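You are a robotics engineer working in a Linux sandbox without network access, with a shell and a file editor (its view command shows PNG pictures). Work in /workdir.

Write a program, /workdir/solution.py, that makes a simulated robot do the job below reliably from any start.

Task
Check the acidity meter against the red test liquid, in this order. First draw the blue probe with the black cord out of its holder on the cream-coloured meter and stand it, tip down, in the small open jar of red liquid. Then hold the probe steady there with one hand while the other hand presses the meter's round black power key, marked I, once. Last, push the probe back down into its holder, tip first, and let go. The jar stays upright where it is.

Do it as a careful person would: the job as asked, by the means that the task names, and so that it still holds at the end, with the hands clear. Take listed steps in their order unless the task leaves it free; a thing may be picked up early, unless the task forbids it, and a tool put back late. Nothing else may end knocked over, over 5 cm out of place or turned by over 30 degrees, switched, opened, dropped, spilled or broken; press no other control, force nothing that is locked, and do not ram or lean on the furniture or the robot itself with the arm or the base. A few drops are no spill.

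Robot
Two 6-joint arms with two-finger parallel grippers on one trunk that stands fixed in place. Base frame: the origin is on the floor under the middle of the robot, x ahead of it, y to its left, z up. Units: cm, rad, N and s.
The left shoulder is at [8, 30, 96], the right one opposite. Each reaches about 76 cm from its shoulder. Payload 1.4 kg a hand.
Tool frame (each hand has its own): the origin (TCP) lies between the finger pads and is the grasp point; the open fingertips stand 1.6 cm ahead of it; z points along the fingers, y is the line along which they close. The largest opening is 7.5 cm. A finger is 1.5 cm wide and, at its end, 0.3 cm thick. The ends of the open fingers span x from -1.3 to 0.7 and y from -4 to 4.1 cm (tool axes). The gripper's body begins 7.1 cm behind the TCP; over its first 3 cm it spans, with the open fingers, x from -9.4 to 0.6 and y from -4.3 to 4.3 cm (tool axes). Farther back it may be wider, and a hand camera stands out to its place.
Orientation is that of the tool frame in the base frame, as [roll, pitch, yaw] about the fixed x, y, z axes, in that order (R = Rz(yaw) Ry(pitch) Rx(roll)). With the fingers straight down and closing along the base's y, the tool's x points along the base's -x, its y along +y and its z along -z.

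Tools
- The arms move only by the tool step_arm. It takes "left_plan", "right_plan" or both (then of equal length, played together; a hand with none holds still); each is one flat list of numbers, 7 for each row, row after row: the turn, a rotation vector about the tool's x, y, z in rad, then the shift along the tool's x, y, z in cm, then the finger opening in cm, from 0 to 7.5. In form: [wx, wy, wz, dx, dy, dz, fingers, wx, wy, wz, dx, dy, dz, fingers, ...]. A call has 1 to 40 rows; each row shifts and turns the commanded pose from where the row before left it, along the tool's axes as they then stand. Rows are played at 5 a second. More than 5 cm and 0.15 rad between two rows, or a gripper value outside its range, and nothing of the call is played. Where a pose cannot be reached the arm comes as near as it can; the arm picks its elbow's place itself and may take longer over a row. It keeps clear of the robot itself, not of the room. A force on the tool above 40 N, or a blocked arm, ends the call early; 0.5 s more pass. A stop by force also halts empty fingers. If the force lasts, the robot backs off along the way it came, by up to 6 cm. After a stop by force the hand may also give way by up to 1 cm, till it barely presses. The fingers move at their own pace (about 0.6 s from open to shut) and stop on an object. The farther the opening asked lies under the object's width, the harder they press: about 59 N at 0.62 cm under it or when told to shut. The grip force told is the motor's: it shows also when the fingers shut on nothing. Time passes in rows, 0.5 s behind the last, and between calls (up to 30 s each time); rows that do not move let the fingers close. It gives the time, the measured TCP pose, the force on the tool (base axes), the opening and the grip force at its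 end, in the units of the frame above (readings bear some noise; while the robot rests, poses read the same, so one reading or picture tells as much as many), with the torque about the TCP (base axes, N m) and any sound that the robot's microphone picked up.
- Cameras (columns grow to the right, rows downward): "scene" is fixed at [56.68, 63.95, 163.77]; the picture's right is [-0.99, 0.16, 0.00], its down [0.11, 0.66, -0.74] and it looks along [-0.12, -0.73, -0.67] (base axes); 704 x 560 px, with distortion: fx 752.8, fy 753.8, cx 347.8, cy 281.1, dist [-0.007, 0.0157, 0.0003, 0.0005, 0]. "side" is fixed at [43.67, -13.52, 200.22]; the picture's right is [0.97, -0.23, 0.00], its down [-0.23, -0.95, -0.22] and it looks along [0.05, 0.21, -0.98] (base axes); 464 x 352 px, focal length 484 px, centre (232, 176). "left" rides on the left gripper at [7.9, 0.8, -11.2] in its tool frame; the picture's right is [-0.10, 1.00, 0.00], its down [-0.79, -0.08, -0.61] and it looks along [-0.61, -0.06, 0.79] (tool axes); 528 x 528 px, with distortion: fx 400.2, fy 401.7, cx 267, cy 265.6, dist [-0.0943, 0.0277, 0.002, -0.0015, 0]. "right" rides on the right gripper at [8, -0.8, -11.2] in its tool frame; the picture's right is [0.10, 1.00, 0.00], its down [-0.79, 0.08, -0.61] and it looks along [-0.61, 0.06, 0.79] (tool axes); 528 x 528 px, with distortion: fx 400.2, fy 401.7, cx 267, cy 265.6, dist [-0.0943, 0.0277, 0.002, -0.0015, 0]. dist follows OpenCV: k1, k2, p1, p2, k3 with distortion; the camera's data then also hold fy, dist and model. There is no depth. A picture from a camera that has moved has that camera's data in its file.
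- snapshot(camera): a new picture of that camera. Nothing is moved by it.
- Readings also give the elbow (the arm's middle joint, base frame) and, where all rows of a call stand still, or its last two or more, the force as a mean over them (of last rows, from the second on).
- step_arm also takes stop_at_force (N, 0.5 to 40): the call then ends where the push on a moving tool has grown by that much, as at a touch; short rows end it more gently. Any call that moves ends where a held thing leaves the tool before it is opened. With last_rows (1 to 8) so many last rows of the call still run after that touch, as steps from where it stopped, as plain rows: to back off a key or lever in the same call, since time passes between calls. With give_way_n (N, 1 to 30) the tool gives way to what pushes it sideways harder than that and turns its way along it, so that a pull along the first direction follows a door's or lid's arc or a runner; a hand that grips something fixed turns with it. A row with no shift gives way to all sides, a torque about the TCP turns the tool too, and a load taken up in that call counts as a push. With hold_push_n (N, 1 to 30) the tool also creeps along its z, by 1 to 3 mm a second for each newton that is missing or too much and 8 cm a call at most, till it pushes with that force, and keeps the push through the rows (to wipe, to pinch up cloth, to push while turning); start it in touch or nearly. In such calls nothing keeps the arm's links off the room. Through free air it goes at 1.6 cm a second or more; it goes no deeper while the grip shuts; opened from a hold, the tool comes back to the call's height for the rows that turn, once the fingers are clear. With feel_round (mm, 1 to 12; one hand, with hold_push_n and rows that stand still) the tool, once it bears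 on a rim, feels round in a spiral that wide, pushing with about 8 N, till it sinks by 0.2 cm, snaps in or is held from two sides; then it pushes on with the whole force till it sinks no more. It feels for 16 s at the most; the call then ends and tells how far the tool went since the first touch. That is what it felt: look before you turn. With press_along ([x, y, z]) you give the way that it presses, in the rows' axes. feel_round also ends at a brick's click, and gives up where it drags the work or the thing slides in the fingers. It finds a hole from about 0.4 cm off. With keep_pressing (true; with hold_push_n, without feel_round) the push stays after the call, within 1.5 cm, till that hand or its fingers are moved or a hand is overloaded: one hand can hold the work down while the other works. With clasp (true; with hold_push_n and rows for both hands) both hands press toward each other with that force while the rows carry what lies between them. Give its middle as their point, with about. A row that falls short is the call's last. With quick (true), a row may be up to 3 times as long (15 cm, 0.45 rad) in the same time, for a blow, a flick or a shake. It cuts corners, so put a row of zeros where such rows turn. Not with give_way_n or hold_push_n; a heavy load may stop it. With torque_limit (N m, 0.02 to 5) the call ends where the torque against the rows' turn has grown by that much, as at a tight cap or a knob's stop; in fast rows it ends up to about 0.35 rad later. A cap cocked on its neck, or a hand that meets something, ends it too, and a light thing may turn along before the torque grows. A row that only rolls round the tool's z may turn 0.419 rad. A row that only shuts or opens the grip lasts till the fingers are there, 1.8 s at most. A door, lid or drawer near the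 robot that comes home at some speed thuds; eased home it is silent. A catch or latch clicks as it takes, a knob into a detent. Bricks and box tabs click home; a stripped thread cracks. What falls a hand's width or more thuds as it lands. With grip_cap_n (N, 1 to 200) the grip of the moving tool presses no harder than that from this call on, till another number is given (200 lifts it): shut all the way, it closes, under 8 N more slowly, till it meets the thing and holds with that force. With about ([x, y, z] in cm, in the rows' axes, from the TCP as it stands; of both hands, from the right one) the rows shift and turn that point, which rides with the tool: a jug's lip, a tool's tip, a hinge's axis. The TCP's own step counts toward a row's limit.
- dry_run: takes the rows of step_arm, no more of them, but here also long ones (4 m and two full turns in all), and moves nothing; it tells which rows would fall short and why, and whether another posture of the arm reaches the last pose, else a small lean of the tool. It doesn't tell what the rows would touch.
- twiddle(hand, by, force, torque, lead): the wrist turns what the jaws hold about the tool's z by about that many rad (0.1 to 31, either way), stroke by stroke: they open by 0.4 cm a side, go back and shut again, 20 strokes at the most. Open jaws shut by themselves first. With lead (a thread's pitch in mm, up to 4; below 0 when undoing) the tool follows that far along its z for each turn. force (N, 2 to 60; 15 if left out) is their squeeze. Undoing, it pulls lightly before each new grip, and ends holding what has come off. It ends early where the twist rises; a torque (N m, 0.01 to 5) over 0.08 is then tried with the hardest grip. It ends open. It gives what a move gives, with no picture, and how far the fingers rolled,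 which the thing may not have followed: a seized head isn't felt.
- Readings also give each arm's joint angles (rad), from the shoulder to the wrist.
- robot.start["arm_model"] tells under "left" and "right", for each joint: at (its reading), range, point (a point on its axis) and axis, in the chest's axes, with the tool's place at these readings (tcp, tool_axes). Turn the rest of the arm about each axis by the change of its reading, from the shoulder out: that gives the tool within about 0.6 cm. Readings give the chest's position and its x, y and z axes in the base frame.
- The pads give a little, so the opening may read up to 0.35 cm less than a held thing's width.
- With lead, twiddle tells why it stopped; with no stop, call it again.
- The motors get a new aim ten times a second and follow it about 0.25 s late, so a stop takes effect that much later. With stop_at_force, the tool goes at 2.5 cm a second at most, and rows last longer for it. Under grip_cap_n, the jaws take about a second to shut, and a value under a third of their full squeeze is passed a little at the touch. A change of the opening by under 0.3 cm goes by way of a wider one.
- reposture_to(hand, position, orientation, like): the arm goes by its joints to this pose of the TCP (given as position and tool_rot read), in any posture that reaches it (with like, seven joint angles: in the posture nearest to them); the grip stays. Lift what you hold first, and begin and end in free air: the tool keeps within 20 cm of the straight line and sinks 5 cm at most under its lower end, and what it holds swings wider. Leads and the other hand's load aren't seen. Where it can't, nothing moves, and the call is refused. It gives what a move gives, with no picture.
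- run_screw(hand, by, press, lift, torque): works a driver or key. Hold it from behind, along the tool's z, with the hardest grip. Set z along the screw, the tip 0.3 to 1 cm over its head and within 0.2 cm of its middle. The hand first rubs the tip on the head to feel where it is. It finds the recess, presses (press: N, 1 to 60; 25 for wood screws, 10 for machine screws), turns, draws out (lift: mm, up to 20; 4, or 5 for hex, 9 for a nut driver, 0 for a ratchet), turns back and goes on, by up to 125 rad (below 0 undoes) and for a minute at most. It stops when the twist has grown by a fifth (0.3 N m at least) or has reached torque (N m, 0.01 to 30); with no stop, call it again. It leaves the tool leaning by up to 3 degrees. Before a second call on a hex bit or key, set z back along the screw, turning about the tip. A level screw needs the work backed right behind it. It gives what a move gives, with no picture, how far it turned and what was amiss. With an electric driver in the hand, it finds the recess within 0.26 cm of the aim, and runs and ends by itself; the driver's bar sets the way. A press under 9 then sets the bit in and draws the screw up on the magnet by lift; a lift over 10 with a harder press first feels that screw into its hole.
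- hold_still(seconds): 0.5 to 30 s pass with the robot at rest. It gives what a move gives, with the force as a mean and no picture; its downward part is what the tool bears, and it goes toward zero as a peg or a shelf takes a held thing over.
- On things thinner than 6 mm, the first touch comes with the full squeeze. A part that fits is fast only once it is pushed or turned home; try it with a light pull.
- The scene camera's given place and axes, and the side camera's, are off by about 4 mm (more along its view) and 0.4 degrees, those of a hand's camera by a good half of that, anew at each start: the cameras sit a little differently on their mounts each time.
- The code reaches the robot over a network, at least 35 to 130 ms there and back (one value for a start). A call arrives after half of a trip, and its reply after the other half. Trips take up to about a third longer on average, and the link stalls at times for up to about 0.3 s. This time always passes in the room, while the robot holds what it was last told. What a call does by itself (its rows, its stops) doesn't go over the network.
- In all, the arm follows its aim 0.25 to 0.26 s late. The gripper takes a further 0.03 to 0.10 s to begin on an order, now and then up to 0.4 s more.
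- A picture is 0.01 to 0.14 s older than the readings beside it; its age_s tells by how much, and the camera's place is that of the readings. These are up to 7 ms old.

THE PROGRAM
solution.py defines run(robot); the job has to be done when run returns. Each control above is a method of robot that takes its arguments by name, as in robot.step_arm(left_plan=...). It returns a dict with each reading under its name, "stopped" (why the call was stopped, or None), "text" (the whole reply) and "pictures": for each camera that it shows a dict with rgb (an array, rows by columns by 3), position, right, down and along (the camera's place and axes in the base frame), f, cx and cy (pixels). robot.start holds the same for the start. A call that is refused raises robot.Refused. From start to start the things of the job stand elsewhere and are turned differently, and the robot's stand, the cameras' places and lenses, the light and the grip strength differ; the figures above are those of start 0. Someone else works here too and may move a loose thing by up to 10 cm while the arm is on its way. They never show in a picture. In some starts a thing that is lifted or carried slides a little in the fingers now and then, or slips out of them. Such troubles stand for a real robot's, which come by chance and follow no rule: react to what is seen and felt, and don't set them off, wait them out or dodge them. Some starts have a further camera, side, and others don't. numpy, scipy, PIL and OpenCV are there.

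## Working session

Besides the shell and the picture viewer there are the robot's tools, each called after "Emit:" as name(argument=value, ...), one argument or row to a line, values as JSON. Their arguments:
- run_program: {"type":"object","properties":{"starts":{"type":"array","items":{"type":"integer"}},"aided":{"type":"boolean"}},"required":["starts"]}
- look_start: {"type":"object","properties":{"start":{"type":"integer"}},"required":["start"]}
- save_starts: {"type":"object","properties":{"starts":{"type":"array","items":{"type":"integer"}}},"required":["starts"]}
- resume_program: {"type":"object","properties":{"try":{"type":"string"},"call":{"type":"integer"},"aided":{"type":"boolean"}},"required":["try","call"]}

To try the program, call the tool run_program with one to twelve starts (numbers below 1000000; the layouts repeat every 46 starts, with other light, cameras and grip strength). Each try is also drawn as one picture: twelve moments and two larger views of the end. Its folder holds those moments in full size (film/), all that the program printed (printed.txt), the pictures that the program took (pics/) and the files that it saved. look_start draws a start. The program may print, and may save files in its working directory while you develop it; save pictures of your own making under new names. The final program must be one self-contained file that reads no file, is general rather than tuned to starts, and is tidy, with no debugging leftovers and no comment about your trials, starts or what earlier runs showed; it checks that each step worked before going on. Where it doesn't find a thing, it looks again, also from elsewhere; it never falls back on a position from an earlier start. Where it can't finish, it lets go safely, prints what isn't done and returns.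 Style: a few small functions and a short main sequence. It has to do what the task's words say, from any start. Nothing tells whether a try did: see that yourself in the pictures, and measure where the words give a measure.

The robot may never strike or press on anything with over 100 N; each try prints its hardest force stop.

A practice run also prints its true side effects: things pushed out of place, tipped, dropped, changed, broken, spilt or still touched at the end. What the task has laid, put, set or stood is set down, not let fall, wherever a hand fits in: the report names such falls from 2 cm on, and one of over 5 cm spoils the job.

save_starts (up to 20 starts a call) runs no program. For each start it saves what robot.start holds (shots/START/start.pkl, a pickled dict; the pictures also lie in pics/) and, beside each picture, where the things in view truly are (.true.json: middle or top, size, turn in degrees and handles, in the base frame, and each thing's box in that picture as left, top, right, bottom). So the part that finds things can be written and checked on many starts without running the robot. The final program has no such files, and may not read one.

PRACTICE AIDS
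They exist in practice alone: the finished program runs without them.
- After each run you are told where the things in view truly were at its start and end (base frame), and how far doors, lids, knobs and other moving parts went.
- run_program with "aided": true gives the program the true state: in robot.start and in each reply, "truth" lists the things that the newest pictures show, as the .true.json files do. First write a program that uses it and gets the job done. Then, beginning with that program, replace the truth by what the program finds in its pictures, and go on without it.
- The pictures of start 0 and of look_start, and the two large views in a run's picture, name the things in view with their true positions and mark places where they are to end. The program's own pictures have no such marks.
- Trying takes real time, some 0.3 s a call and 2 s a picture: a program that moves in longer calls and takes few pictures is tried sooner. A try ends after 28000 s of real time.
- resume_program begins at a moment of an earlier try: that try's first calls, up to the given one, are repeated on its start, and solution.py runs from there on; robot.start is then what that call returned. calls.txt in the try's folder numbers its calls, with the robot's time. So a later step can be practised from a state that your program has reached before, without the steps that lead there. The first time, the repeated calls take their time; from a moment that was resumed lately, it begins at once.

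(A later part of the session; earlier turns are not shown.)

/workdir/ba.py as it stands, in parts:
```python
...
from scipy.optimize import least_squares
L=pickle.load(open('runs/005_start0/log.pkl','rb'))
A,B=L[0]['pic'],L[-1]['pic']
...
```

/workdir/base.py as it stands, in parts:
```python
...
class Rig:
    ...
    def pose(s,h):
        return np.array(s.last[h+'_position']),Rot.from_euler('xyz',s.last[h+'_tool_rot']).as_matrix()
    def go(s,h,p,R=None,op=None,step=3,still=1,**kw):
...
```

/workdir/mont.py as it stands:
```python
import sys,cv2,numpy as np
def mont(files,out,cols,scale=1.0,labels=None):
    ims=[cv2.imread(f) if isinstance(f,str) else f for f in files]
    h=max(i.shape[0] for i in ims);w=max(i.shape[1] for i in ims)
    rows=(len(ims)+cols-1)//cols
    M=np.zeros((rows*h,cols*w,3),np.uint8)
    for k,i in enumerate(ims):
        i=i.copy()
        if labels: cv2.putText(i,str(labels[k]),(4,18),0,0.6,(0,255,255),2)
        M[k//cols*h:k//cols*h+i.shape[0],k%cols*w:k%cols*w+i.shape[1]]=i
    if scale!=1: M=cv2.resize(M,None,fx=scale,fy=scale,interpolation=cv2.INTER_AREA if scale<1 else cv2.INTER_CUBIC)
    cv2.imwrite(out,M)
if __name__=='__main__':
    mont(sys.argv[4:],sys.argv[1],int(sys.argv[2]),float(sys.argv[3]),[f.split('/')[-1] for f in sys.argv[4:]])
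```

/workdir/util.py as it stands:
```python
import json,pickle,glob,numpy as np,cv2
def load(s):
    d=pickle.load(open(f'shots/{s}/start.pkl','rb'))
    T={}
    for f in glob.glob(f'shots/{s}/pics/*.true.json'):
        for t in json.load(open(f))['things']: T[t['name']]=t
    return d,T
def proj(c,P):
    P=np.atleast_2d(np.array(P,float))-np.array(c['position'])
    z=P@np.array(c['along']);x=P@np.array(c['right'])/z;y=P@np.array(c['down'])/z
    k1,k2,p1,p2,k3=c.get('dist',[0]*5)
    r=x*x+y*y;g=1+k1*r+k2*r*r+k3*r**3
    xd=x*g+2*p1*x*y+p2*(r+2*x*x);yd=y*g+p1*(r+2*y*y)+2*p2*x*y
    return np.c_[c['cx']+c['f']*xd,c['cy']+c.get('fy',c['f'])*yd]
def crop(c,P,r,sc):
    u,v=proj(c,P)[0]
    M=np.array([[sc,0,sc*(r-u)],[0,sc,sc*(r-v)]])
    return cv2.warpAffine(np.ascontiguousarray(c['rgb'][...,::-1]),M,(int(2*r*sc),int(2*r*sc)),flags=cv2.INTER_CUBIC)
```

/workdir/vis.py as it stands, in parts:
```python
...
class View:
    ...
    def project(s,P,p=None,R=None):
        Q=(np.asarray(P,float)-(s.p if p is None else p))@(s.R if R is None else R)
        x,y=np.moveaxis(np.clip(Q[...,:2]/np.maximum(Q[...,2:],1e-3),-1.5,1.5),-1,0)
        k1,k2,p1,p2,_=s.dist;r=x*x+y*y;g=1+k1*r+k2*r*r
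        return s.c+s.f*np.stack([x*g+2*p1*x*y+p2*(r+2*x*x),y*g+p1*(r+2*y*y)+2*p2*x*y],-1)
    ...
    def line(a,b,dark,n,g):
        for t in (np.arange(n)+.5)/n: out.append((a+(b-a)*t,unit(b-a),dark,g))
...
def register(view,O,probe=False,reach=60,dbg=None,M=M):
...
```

View /workdir/m.png

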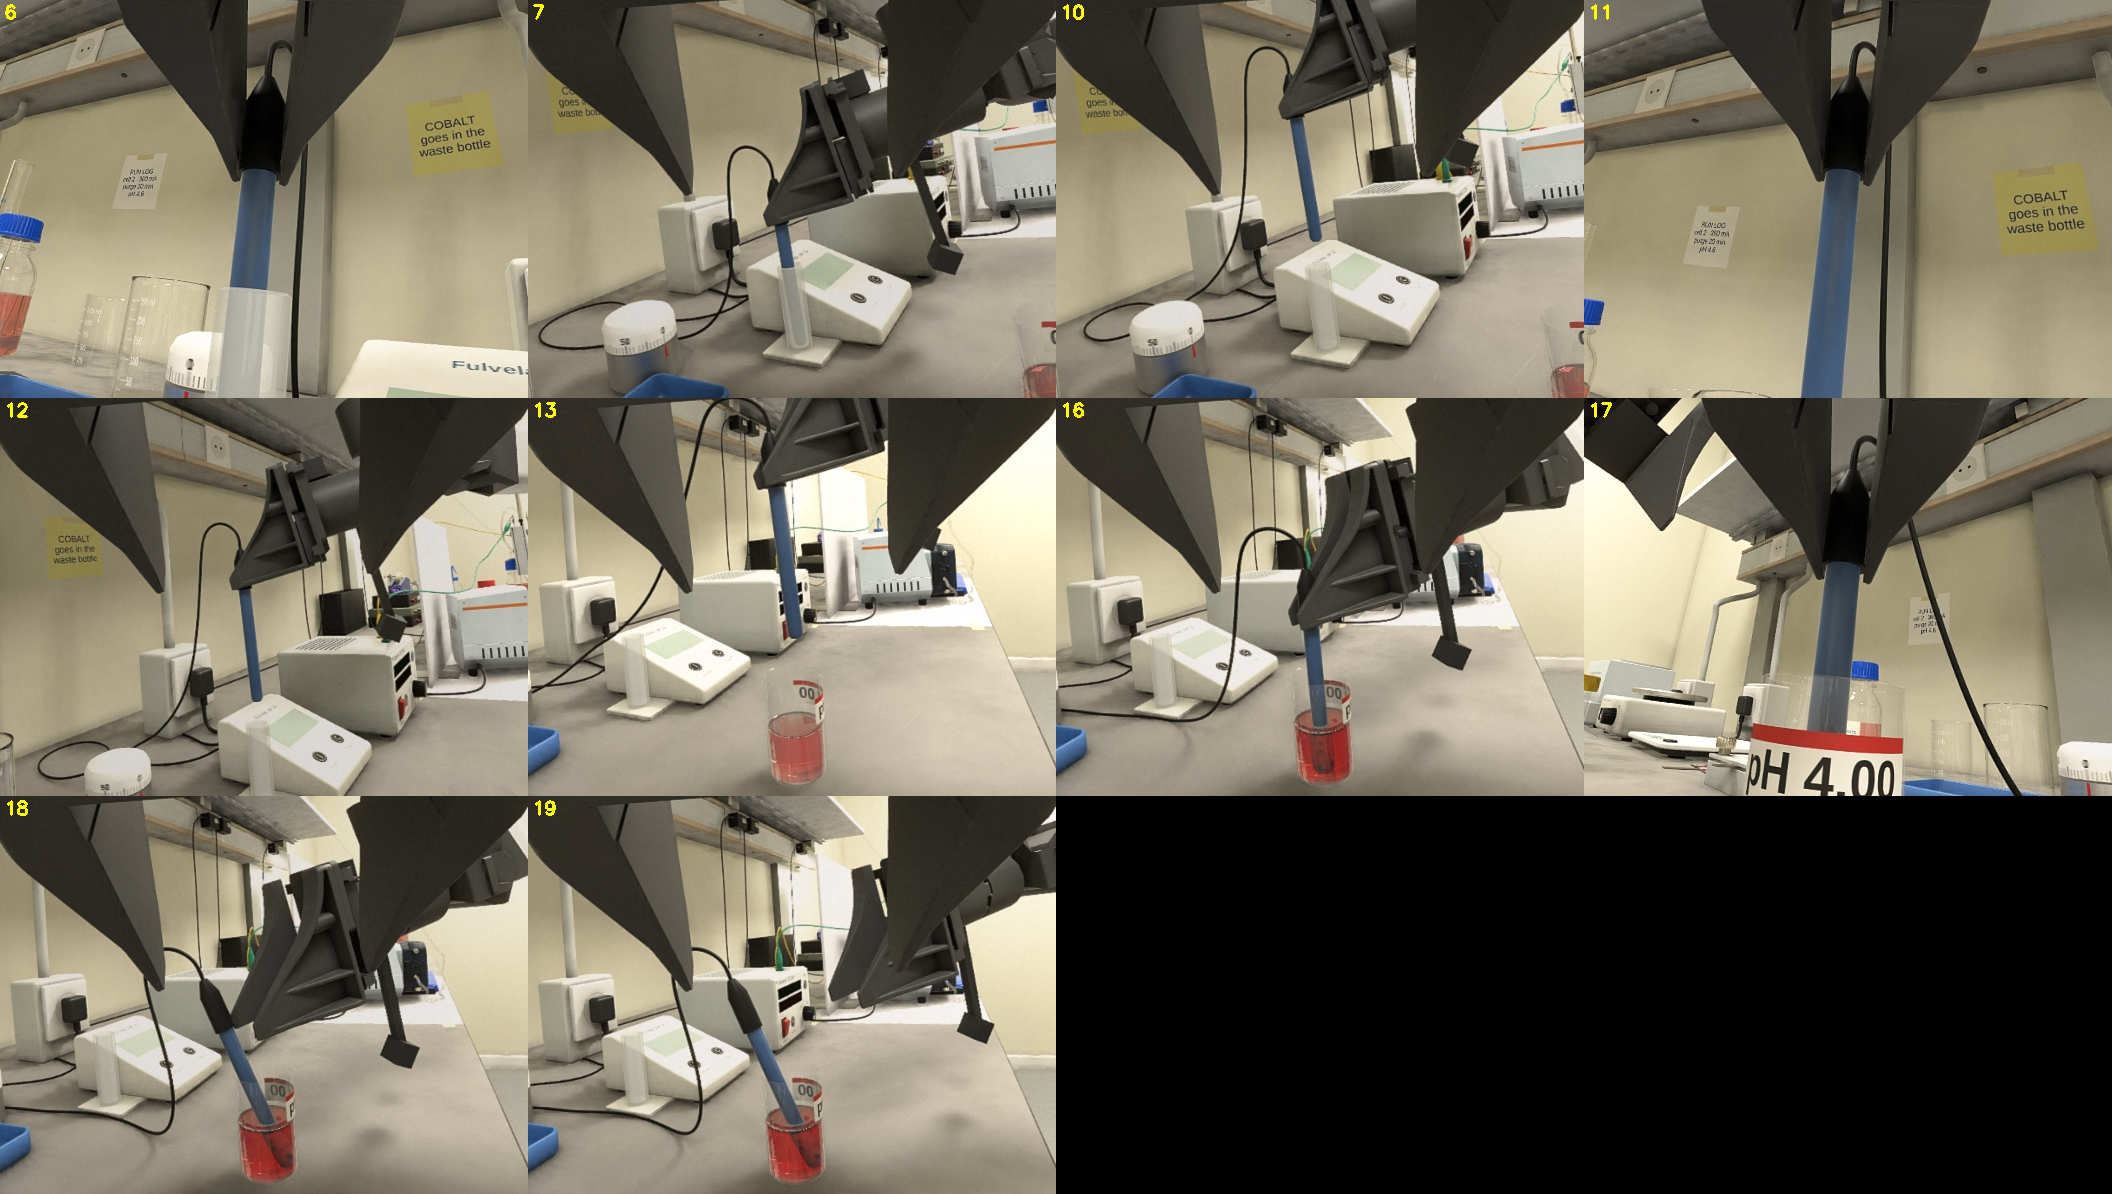

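```bash
cd /workdir; cat > shape.py <<'E'
from vis import *;from base import *;from mont import mont
L=pickle.load(open('runs/008_start12/log.pkl','rb'));O=np.array([68.5,-2.4,90])
def tp(l,h): return np.array(l['read'][h+'_position']),Rot.from_euler('xyz',l['read'][h+'_tool_rot']).as_matrix()
v=View(L[0]['pic']);p0=v.p.copy();d={};register(v,O,True,dbg=d);E=Rot.from_rotvec(d['x'][:3]).as_matrix();t=tp(L[0],'right')[0];dp=v.p+E@(t-p0)-t
ims=[]
def rect(l,reg,plane,val,z0=-24,z1=4,a0=-14,a1=12,s=.04):
    v=View(l['pic'])
    if reg: register(v,O,False)
    p,R=tp(l,'right');p=p+dp;R=E@R
    z,a=np.meshgrid(np.arange(z1,z0,-s),np.arange(a0,a1,s))
    Q=np.stack([a,a*0+val,z] if plane=='y' else [a*0+val,a,z],-1)
    m=v.project(p+Q@R.T).astype('f4');im=cv2.remap((255*(v.rgb[...,::-1]/255)**.6).astype('u1'),m[...,0],m[...,1],cv2.INTER_CUBIC)
    for k in range(z0,z1+1,2):
        x=int((z1-k)/s);cv2.line(im,(x,0),(x,999),(0,200,0) if k else (0,0,255),1);cv2.putText(im,str(k),(x+2,12),0,.4,(255,0,0))
    for k in range(a0,a1+1,2):
        y=int((k-a0)/s);cv2.line(im,(0,y),(999,y),(0,200,0) if k else (0,0,255),1);cv2.putText(im,str(k),(2,y-2),0,.4,(255,0,0))
    print('eye',R.T@(v.p-p));ims.append(im)
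rect(L[8],1,'y',.9);rect(L[30],1,'y',2);rect(L[26],0,'x',-4.4,a0=-12,a1=12)
L=pickle.load(open('runs/005_start0/log.pkl','rb'));dp=np.zeros(3);E=np.eye(3)
rect([l for l in L if l['cam']=='side'][0],0,'x',-4.4,a0=-12,a1=12)
mont(ims,'m.png',2)
E
python3 shape.py
```

```text
eye [-4.46 35.32 -6.45]
eye [-9.06 26.98 16.15]
eye [-90.14 -18.01 -41.9 ]
eye [-86.42  -0.43 -43.43]
```

View /workdir/m.png

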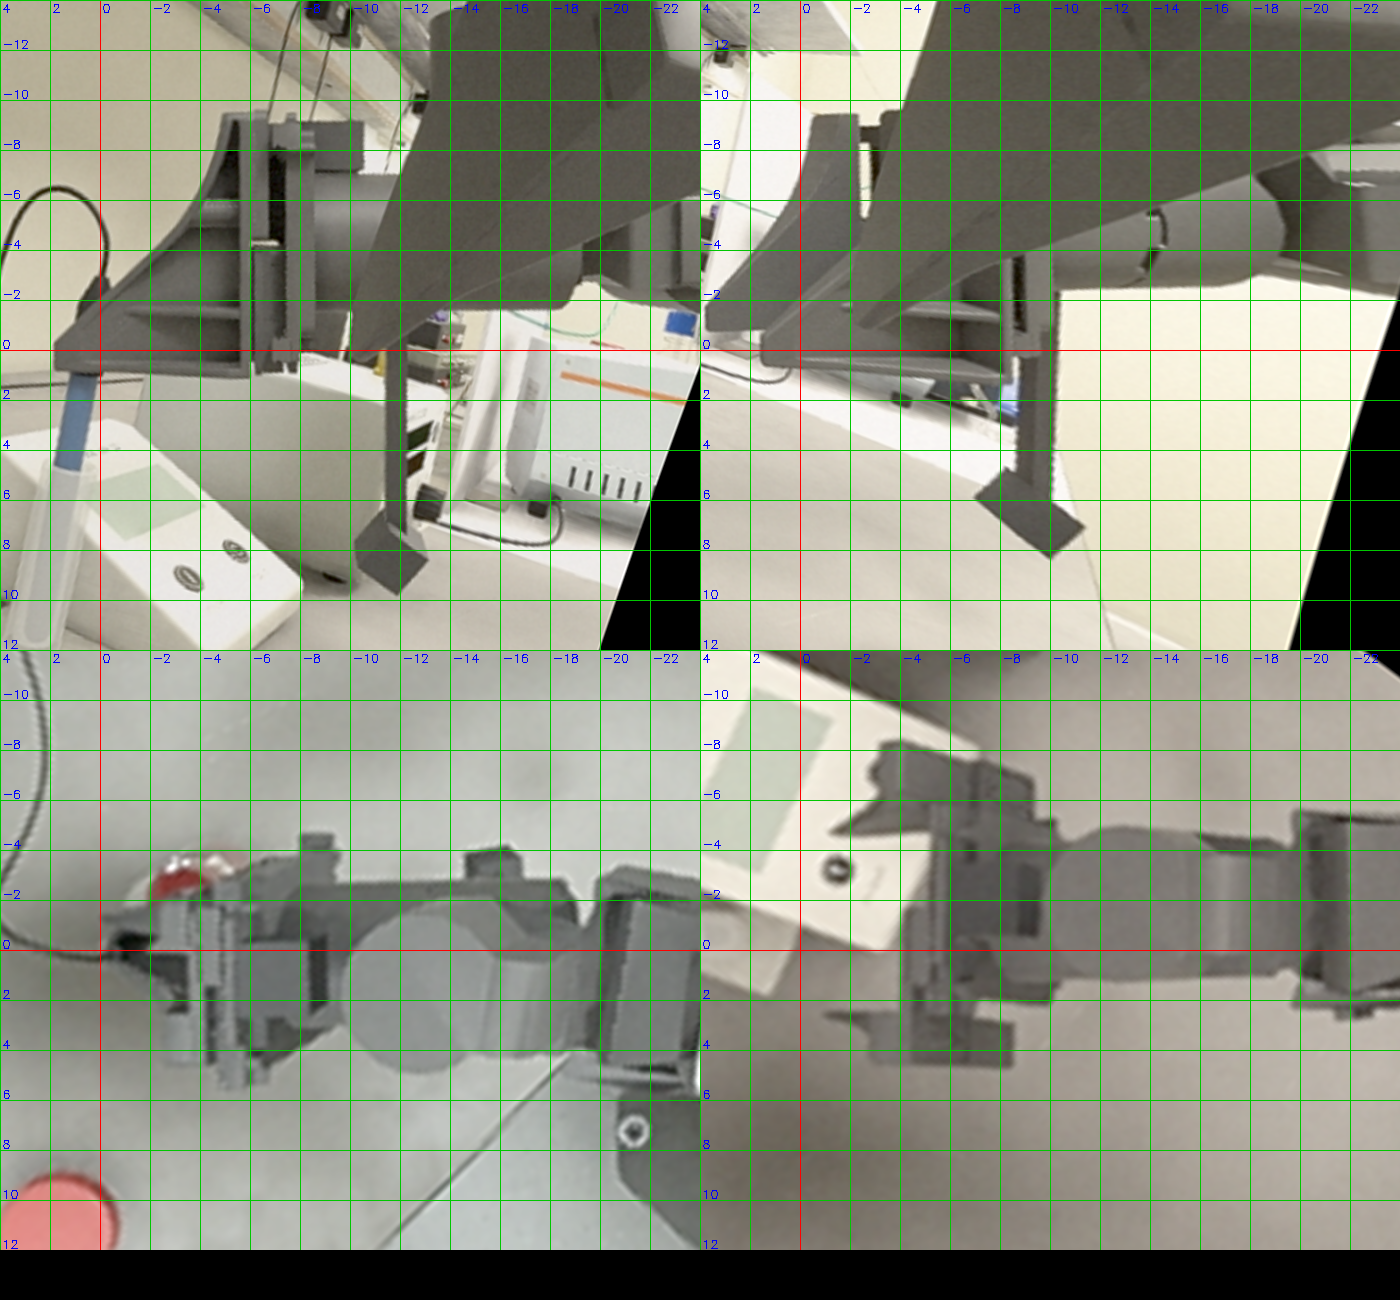

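```bash
cd /workdir
cat > tips.py <<'E'
from util import *;from mont import mont
ims=[];S={}
for h in('left','right'):
  for s in range(60):
    d,T=load(s);g=cv2.GaussianBlur(d['pictures'][h]['rgb'].astype('f4').mean(2),(0,0),1)
    if s<8: ims.append(d['pictures'][h]['rgb'][160:320,60:470,::-1].copy())
mont(ims,'m.png',4,1.2)
E
python3 tips.py
```

```text
(no output)
```

View /workdir/m.png

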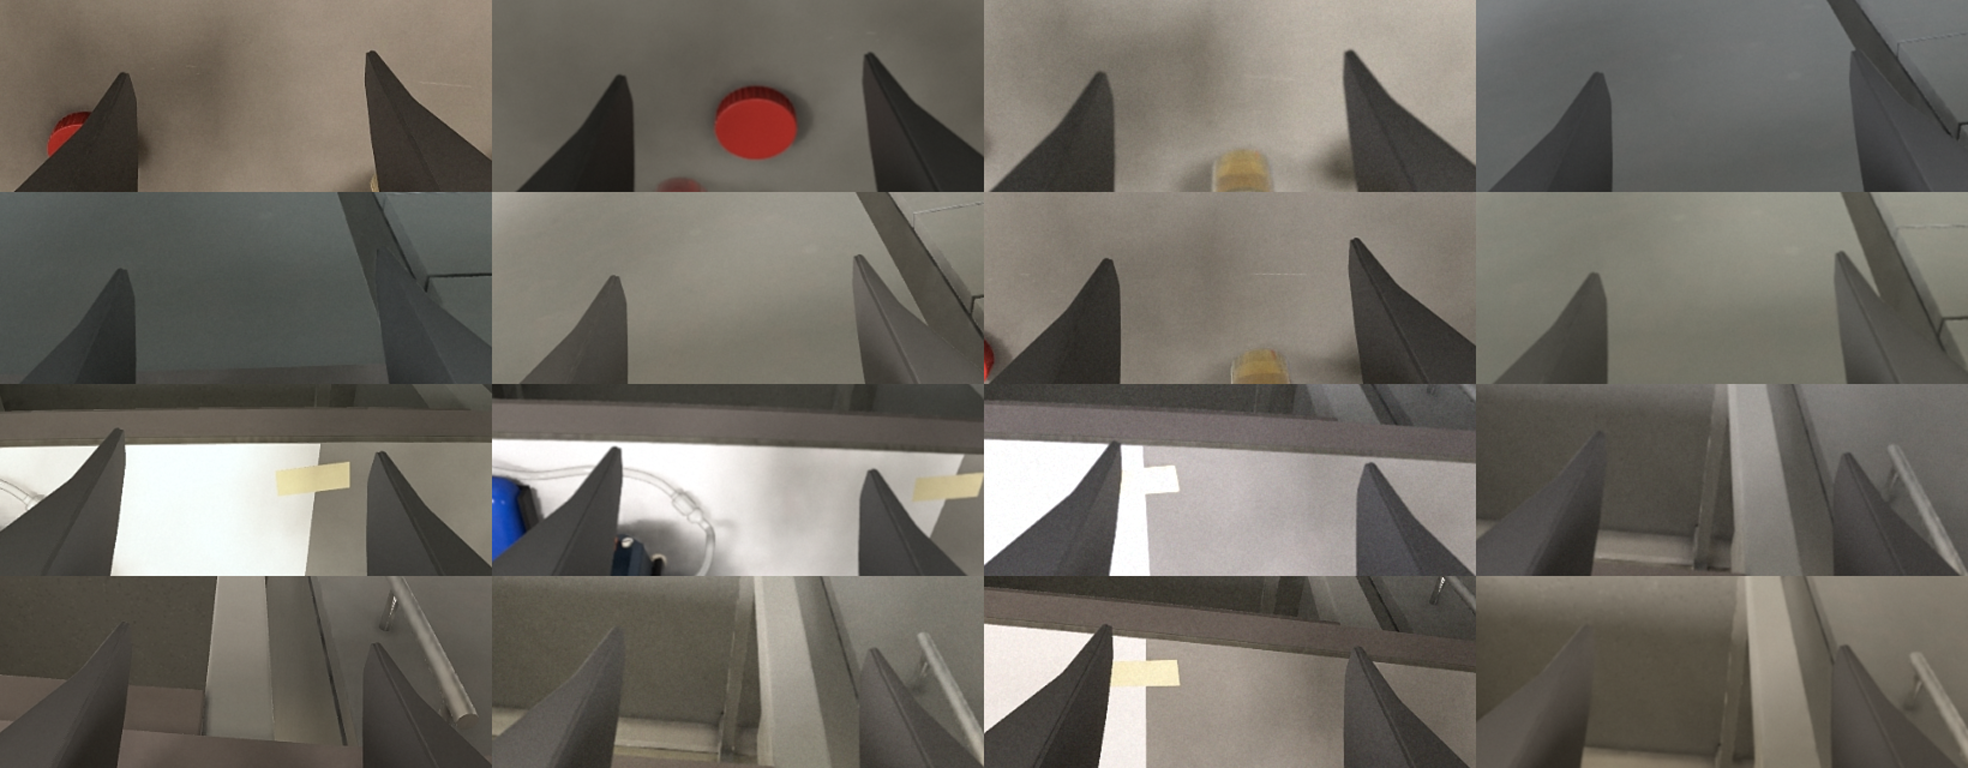

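```bash
cd /workdir; ls; wc -l *.py; cat base.py
```

```text
ba.py
base.py
cal.pkl
cal.py
cal2.py
cal3.py
exp.py
kin.py
m.png
m2.png
meas.py
mont.py
pics
runs
shape.py
shots
solution.py
start0
tab.py
tips.py
util.py
vis.py
   28 ba.py
   59 base.py
   18 cal.py
   26 cal2.py
   21 cal3.py
   42 exp.py
   10 kin.py
   11 meas.py
   14 mont.py
   21 shape.py
  176 solution.py
    8 tab.py
    7 tips.py
   18 util.py
   75 vis.py
  534 total
import numpy as np, pickle
from scipy.spatial.transform import Rotation as Rot
np.set_printoptions(precision=2,suppress=True,linewidth=160)
_f=open('log.txt','w') if __name__!='base' else None
def LOG(*a): print(*a,file=_f,flush=True)
SIDE={'left':1,'right':-1}
LO=np.array([-2.5,-1.536,0.035,-1.536,-1.536,-2.06]);HI=np.array([2.5,2.06,3.054,1.536,1.536,2.06])
def orient(yaw,pitch,roll=0):
    return Rot.from_euler('ZYZ',[yaw,90+pitch,roll],degrees=True).as_matrix()
def fk(h,q):
    A=Rot.from_euler('z',q[0]).as_matrix();Y=lambda a:A@Rot.from_euler('y',a).as_matrix()
    sh=np.array([6,30*SIDE[h],96])+A@[2,0,0]
    el=sh+Y(q[1])@[0,0,26.4];wr=el+Y(q[1]+q[2])@[-6,0,24.5]
    B=Y(q[1]+q[2]+q[3]);w=wr+B@[0,0,7.4]
    R=B@Rot.from_euler('XZ',[q[4],q[5]]).as_matrix()
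    return w+R@[4.4,0,16.63],R
def ik(h,p,R):
    w=p-R@[4.4,0,16.63]-[6,30*SIDE[h],96]
    q0=np.arctan2(w[1],w[0]);A=Rot.from_euler('z',q0).as_matrix()
    s,q4,q5=Rot.from_matrix(A.T@R).as_euler('YXZ')
    if s<-1.5:s+=2*np.pi
    r=np.hypot(w[0],w[1])-2-7.4*np.sin(s);z=w[2]-7.4*np.cos(s)
    L=np.hypot(6,24.5);c=(r*r+z*z-26.4**2-L*L)/(2*26.4*L)
    if abs(c)>1: return None
    b=np.arccos(c);q1=np.arctan2(r,z)-np.arctan2(L*np.sin(b),26.4+L*c);q2=b+np.arctan2(6,24.5)
    q=np.array([q0,q1,q2,s-q1-q2,q4,q5])
    return q if (q>=LO).all() and (q<=HI).all() else None
class Rig:
    def __init__(s,robot):
        s.r=robot;s.last=robot.start;s.log=[]
        s.cmd={h:s.pose(h) for h in('left','right')};s.op={h:7.5 for h in SIDE}
    def pose(s,h):
        return np.array(s.last[h+'_position']),Rot.from_euler('xyz',s.last[h+'_tool_rot']).as_matrix()
    def go(s,h,p,R=None,op=None,step=3,still=1,**kw):
        p=np.array(p,float);p0,R0=s.cmd[h];R=R0 if R is None else R
        op=s.op[h] if op is None else op
        qa,qb=ik(h,p0,R0),ik(h,p,R)
        assert qa is not None and qb is not None,(qa,qb,p)
        n=int(max(np.linalg.norm(p-p0)/step,Rot.from_matrix(R0.T@R).magnitude()/.1))+1
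        rows=[];pk,Rk=p0,R0
        for k in range(1,n+1):
            a,B=fk(h,qa+(qb-qa)*k/n)
            rows+=[*Rot.from_matrix(Rk.T@B).as_rotvec(),*(Rk.T@(a-pk)),op];pk,Rk=a,B
        s.last=s.r.step_arm(**{h+'_plan':[float(x) for x in rows]+[0,0,0,0,0,0,op]*still},**kw)
        s.cmd[h]=(p,R);s.op[h]=op
        m,Rm=s.pose(h)
        LOG(h,'cmd',p,'err',m-p,'rot',np.degrees(Rot.from_matrix(Rm@R.T).as_rotvec()),'F',s.last[h+'_contact_force'],'op',s.last[h+'_opening'],'dq',np.degrees(ik(h,m,Rm)-qb).round(1) if ik(h,m,Rm) is not None else None,s.last['stopped'],s.last['time_s'],[l for l in s.last['text'].split('\n') if 'reach' in l])
        if s.last['stopped'] or 'out of reach' in s.last['text']: s.cmd[h]=(m,Rm)
        return s.last
    def snap(s,cam,tag=''):
        r=s.r.snapshot(camera=cam)
        s.log.append(dict(tag=tag,cam=cam,pic=r['pictures'][cam],read={k:v for k,v in s.last.items() if k not in('pictures','text')},truth=r.get('truth')))
        return r
    def save(s): pickle.dump(s.log,open('log.pkl','wb'))
def look_pose(h,target,az,el,dist,tilt=20):
    # camera at az/el/dist from target, target 'tilt' deg above the optical axis (toward picture top)
    a,e=np.radians([az,el]);c=target+dist*np.array([-np.cos(a)*np.cos(e),-np.sin(a)*np.cos(e),np.sin(e)])
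    R=orient(az,el+37.6-tilt)
    return c-R@[7.9,0.8*SIDE[h],-11.2],R
```

```bash
cd /workdir; cat vis.py; cat exp.py; cat util.py mont.py
```

```text
import cv2, numpy as np
from scipy.spatial.transform import Rotation as Rot
from scipy.optimize import least_squares
from scipy.ndimage import map_coordinates
UP=np.array([0,0,1.]);Y=np.array([0,1.,0])
M=dict(slope=.376,kx=-4.03,kz=3.45,kr=.79,d0=2.96,d1=6.53,dw=3.985,dh=0.03,r=0.,xf=-6.9,xb=6.8,yl=-2.15,yr=-13.07,zb=.68,zt=6.84,fh=-.14,cr=.75,sr=.566)
def unit(v): return v/np.linalg.norm(v,axis=-1,keepdims=True)
class View:
    def __init__(s,pic):
        s.rgb=pic['rgb'].astype('f4');s.p=np.array(pic['position'],float)
        s.R=Rot.from_matrix(np.column_stack([pic[k] for k in('right','down','along')])).as_matrix()
        s.f=np.array([pic['f'],pic.get('fy',pic['f'])]);s.c=np.array([pic['cx'],pic['cy']]);s.dist=np.array(pic.get('dist',np.zeros(5)),float)
        s.grey=np.log(s.rgb.mean(2)+20)
    def project(s,P,p=None,R=None):
        Q=(np.asarray(P,float)-(s.p if p is None else p))@(s.R if R is None else R)
        x,y=np.moveaxis(np.clip(Q[...,:2]/np.maximum(Q[...,2:],1e-3),-1.5,1.5),-1,0)
        k1,k2,p1,p2,_=s.dist;r=x*x+y*y;g=1+k1*r+k2*r*r
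        return s.c+s.f*np.stack([x*g+2*p1*x*y+p2*(r+2*x*x),y*g+p1*(r+2*y*y)+2*p2*x*y],-1)
def sample(img,uv,cval=0):
    return map_coordinates(img,[uv[...,1],uv[...,0]],order=1,cval=cval)
def meter_edges(eye,probe=False,M=M,hull=None):
    out=[];FU=np.array([np.cos(M['slope']),0,np.sin(M['slope'])]);FN=np.cross(FU,Y);K=np.array([M['kx'],-5.1,M['kz']])
    face=lambda a,b:K-a*Y+b*FU+M['dh']*FN
    def line(a,b,dark,n,g):
        for t in (np.arange(n)+.5)/n: out.append((a+(b-a)*t,unit(b-a),dark,g))
    c=[face(2.5-M['dw'],M['d0']),face(2.5+M['dw'],M['d0']),face(2.5+M['dw'],M['d1']),face(2.5-M['dw'],M['d1'])]
    for k in range(4): line(c[k-1],c[k],unit(c[(k+1)%4]-c[k]),12 if k%2 else 6,k)
    for k,a in enumerate((0,5)):
        for t in np.arange(14)*2*np.pi/14:
            d=np.cos(t)*Y+np.sin(t)*FU
            out.append((K-a*Y+M['kr']*d,np.cross(FN,d),-d,4+k))
    r=M['r'];B=K+(M['fh']-r)*FN;xf=M['xf']+r;xb=M['xb']-r;zb=M['zb']+r;zt=M['zt']-r;tn=np.tan(M['slope'])
    V=np.array([[x,y,z] for x,z in((xf,zb),(xf,B[2]+(xf-B[0])*tn),(B[0]+(zt-B[2])/tn,zt),(xb,zt),(xb,zb)) for y in(M['yl']-r,M['yr']+r)])
    w=unit(V.mean(0)-eye);s=unit(np.cross(UP,w))
    if hull is None: hull=cv2.convexHull(((V-eye)@np.c_[s,np.cross(w,s)]/((V-eye)@w)[:,None]).astype('f4')*1000,returnPoints=False).ravel()
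    V0=np.array([[x,y,z] for x,z in((-6.5,.7),(-6.5,2),(4.8,6.5),(6.5,6.5),(6.5,.7)) for y in(-2.5,-12.7)])
    for i,j in zip(hull,np.roll(hull,1)):
        a,b=V[i],V[j];n=unit(np.cross(b-a,a-eye));n*=np.sign(n@(a-V.mean(0)))
        line(a+r*n,b+r*n,n,int(np.linalg.norm(V0[i]-V0[j]))+1,100+10*min(i,j)+max(i,j))
    s=unit(np.cross(UP,eye))
    if probe:
        for k,sg in enumerate((-1,1)):
            line(sg*M['cr']*s+12.2*UP,sg*M['cr']*s+14.4*UP,-sg*s,5,9+k);line(sg*M['sr']*s+9*UP,sg*M['sr']*s+11.3*UP,-sg*s,5,11+k)
    return [np.array(x) for x in zip(*out)]+[hull]
def normals(view,P,T,D):
    uv=view.project(P);t=unit(view.project(P+.05*T)-uv);n=np.stack([-t[...,1],t[...,0]],-1)
    return uv,n*np.sign((n*(view.project(P+.05*D)-uv)).sum(-1,keepdims=True))
def gradient(img,blur,soft=.03):
    g=cv2.GaussianBlur(img,(0,0),blur);G=np.dstack([cv2.Sobel(g,-1,1,0),cv2.Sobel(g,-1,0,1)])/8
    return G/(np.linalg.norm(G,axis=2,keepdims=True)+soft/blur)
def register(view,O,probe=False,reach=60,dbg=None,M=M):
    eye=view.p-O;P,T,D,grp,hull=meter_edges(eye,probe,M);P=P+O
    G=np.pad(gradient(view.grey,1.8),((300,300),(300,300),(0,0)));p0,R0=view.p.copy(),view.R.copy()
    axis=unit(P.mean(0)-p0);best=(-1,)
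    for roll in np.radians(np.arange(-8,8.1,2)):
        view.R=Rot.from_rotvec(axis*roll).as_matrix()@R0;uv,n=normals(view,P,T,D);S=0
        for (u,v),m in zip(np.clip(uv.round().astype(int)+300,reach,G.shape[0]-reach-1),n):
            S=S-G[v-reach:v+reach+1,u-reach:u+reach+1]@m.astype('f4')
        j,i=np.unravel_index(S.argmax(),S.shape)
        if S.max()/len(P)>best[0]: best=(S.max()/len(P),view.R,uv+[i-reach,j-reach])
    view.R=R0
    def moved(x): return p0+x[3:],Rot.from_rotvec(x[:3]).as_matrix()@R0
    prior=np.array([10,10,10,1,1,1])*1.
    x=least_squares(lambda x:np.r_[(view.project(P,*moved(x))-best[2]).ravel()*.1,x*prior*3],np.zeros(6)).x
    img=cv2.GaussianBlur(view.rgb.mean(2),(0,0),.7)
    for w in(5,4,3,3):
        view.p,view.R=moved(x);uv,n=normals(view,P,T,D);o=np.arange(-w,w+.1,.25)
        Q=uv[:,None]+o[:,None]*n[:,None];a,b=sample(img,Q-.7*n[:,None],np.nan),sample(img,Q+.7*n[:,None],np.nan);e=np.nan_to_num(a-b)
        k=(e*np.exp(-.5*(o/w/1.5)**2)).argmax(1);ok=(e.max(1)>4)&(k>0)&(k<len(o)-1)
        ww=np.maximum(e-.6*e[np.arange(len(k)),k][:,None],0)*(abs(o-o[k,None])<1.6)
        tgt=uv+((ww@o)/(ww.sum(1)+1e-9))[:,None]*n;wt=ok*1.
        x=least_squares(lambda x:np.r_[wt*((view.project(P,*moved(x))-tgt)*n).sum(1),x*prior*.3],x,loss='cauchy',f_scale=.6).x
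    view.p,view.R=moved(x);res=((tgt-view.project(P))*n).sum(1)
    if dbg is not None: dbg.update(P=P,grp=grp,res=res,ok=ok,x=x,coarse=best[0],n=n,scale=np.linalg.norm(P-view.p,axis=1)/view.f[0],tgt=tgt,hull=hull,eye=eye)
    return (ok&(abs(res)<1)).mean()
class Cal:
    def __init__(s,g,O): s.g=g;s.O=O;s.E={h:(np.zeros(3),np.eye(3)) for h in SIDE}
    def look(s,h,probe=True):
        r=s.g.snap(h);v=View(r['pictures'][h]);p0=v.p.copy();d={};sc=register(v,s.O,probe,dbg=d)
        R=Rot.from_rotvec(d['x'][:3]).as_matrix();tcp=s.g.pose(h)[0]
        s.E[h]=(v.p+R@(tcp-p0)-tcp,R);LOG('cal',h,sc,s.E[h][0],np.degrees(d['x'][:3]))
    def go(s,h,p,R,fix=0,**kw):
        dp,E=s.E[h];p=np.array(p)-dp;R=E.T@R
        s.g.go(h,p,R,**kw);c=p.copy()
        for _ in range(fix):
            e=p-s.g.pose(h)[0]
            if abs(e).max()<.12: break
            c=c+e;s.g.go(h,c,R,still=2)
def truth(g,tag):
    r=g.snap('scene',tag);T={t['name']:t for t in r['truth']}
    LOG(tag,[(n,T[n]['centre'],T[n]['tilt']) for n in('meter probe','red buffer jar') if n in T])
def run(robot):
    g=Rig(robot)
    T={t['name']:t for t in robot.start['truth']}
    O=np.array(T['meter probe']['centre'])*[1,1,0]+[0,0,90];J=np.array(T['red buffer jar']['centre'])*[1,1,0]+[0,0,90];c=Cal(g,O)
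    LOG(robot.dry_run(right_plan=[0,0,0,0,0,1,7.5])['text'])
    for h in SIDE: g.go(h,[30,30*SIDE[h],116],orient(0,55))
    g.go('right',O+[-18,-8,20],orient(23,45),still=3);c.look('right')
    g.go('left',O+[-12,18,18],orient(-58,35),still=3);c.look('left')
    R=orient(24,12);z=R[:,2]*[1,1,0];G=O+[0,0,13.3]
    c.go('right',G-z*7,R,op=4,fix=3);g.snap('right');g.snap('left')
    c.go('right',G-z*.3,R,fix=3,step=1);g.snap('right');g.snap('left');truth(g,'at')
    c.go('right',G-z*.3,R,op=0,still=5,grip_cap_n=30);g.snap('right');g.snap('left');truth(g,'shut')
    for dz in(2,5,9.5):
        c.go('right',G-z*.3+UP*dz,R,step=.7);truth(g,'lift');g.snap('left')
    g.snap('right')
    c.go('left',O+[-16,22,24],orient(-55,30),still=3);g.snap('left')
    c.go('left',[42,17,108],orient(-65,38),still=3)
    R=orient(45,12);z=R[:,2]*[1,1,0];G=J+[0,0,22]
    c.go('right',G-z*.3,R,fix=3);truth(g,'over');g.snap('left');g.snap('right')
    c.go('right',G-z*.3-UP*7.5,R,step=.7);truth(g,'in');g.snap('left')
    for k in range(8):
        c.go('right',G-z*.3-UP*(8+.4*k),R,still=2)
    truth(g,'down');g.snap('left');g.snap('right');g.snap('side')
    c.go('right',G-z*.3-UP*9.5,R,op=4,still=10);truth(g,'free');g.snap('left')
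    c.go('right',G-z*7-UP*9,R,still=10);truth(g,'free');g.snap('left')
    g.save()
import json,pickle,glob,numpy as np,cv2
def load(s):
    d=pickle.load(open(f'shots/{s}/start.pkl','rb'))
    T={}
    for f in glob.glob(f'shots/{s}/pics/*.true.json'):
        for t in json.load(open(f))['things']: T[t['name']]=t
    return d,T
def proj(c,P):
    P=np.atleast_2d(np.array(P,float))-np.array(c['position'])
    z=P@np.array(c['along']);x=P@np.array(c['right'])/z;y=P@np.array(c['down'])/z
    k1,k2,p1,p2,k3=c.get('dist',[0]*5)
    r=x*x+y*y;g=1+k1*r+k2*r*r+k3*r**3
    xd=x*g+2*p1*x*y+p2*(r+2*x*x);yd=y*g+p1*(r+2*y*y)+2*p2*x*y
    return np.c_[c['cx']+c['f']*xd,c['cy']+c.get('fy',c['f'])*yd]
def crop(c,P,r,sc):
    u,v=proj(c,P)[0]
    M=np.array([[sc,0,sc*(r-u)],[0,sc,sc*(r-v)]])
    return cv2.warpAffine(np.ascontiguousarray(c['rgb'][...,::-1]),M,(int(2*r*sc),int(2*r*sc)),flags=cv2.INTER_CUBIC)
import sys,cv2,numpy as np
def mont(files,out,cols,scale=1.0,labels=None):
    ims=[cv2.imread(f) if isinstance(f,str) else f for f in files]
    h=max(i.shape[0] for i in ims);w=max(i.shape[1] for i in ims)
    rows=(len(ims)+cols-1)//cols
    M=np.zeros((rows*h,cols*w,3),np.uint8)
    for k,i in enumerate(ims):
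        i=i.copy()
        if labels: cv2.putText(i,str(labels[k]),(4,18),0,0.6,(0,255,255),2)
        M[k//cols*h:k//cols*h+i.shape[0],k%cols*w:k%cols*w+i.shape[1]]=i
    if scale!=1: M=cv2.resize(M,None,fx=scale,fy=scale,interpolation=cv2.INTER_AREA if scale<1 else cv2.INTER_CUBIC)
    cv2.imwrite(out,M)
if __name__=='__main__':
    mont(sys.argv[4:],sys.argv[1],int(sys.argv[2]),float(sys.argv[3]),[f.split('/')[-1] for f in sys.argv[4:]])
```

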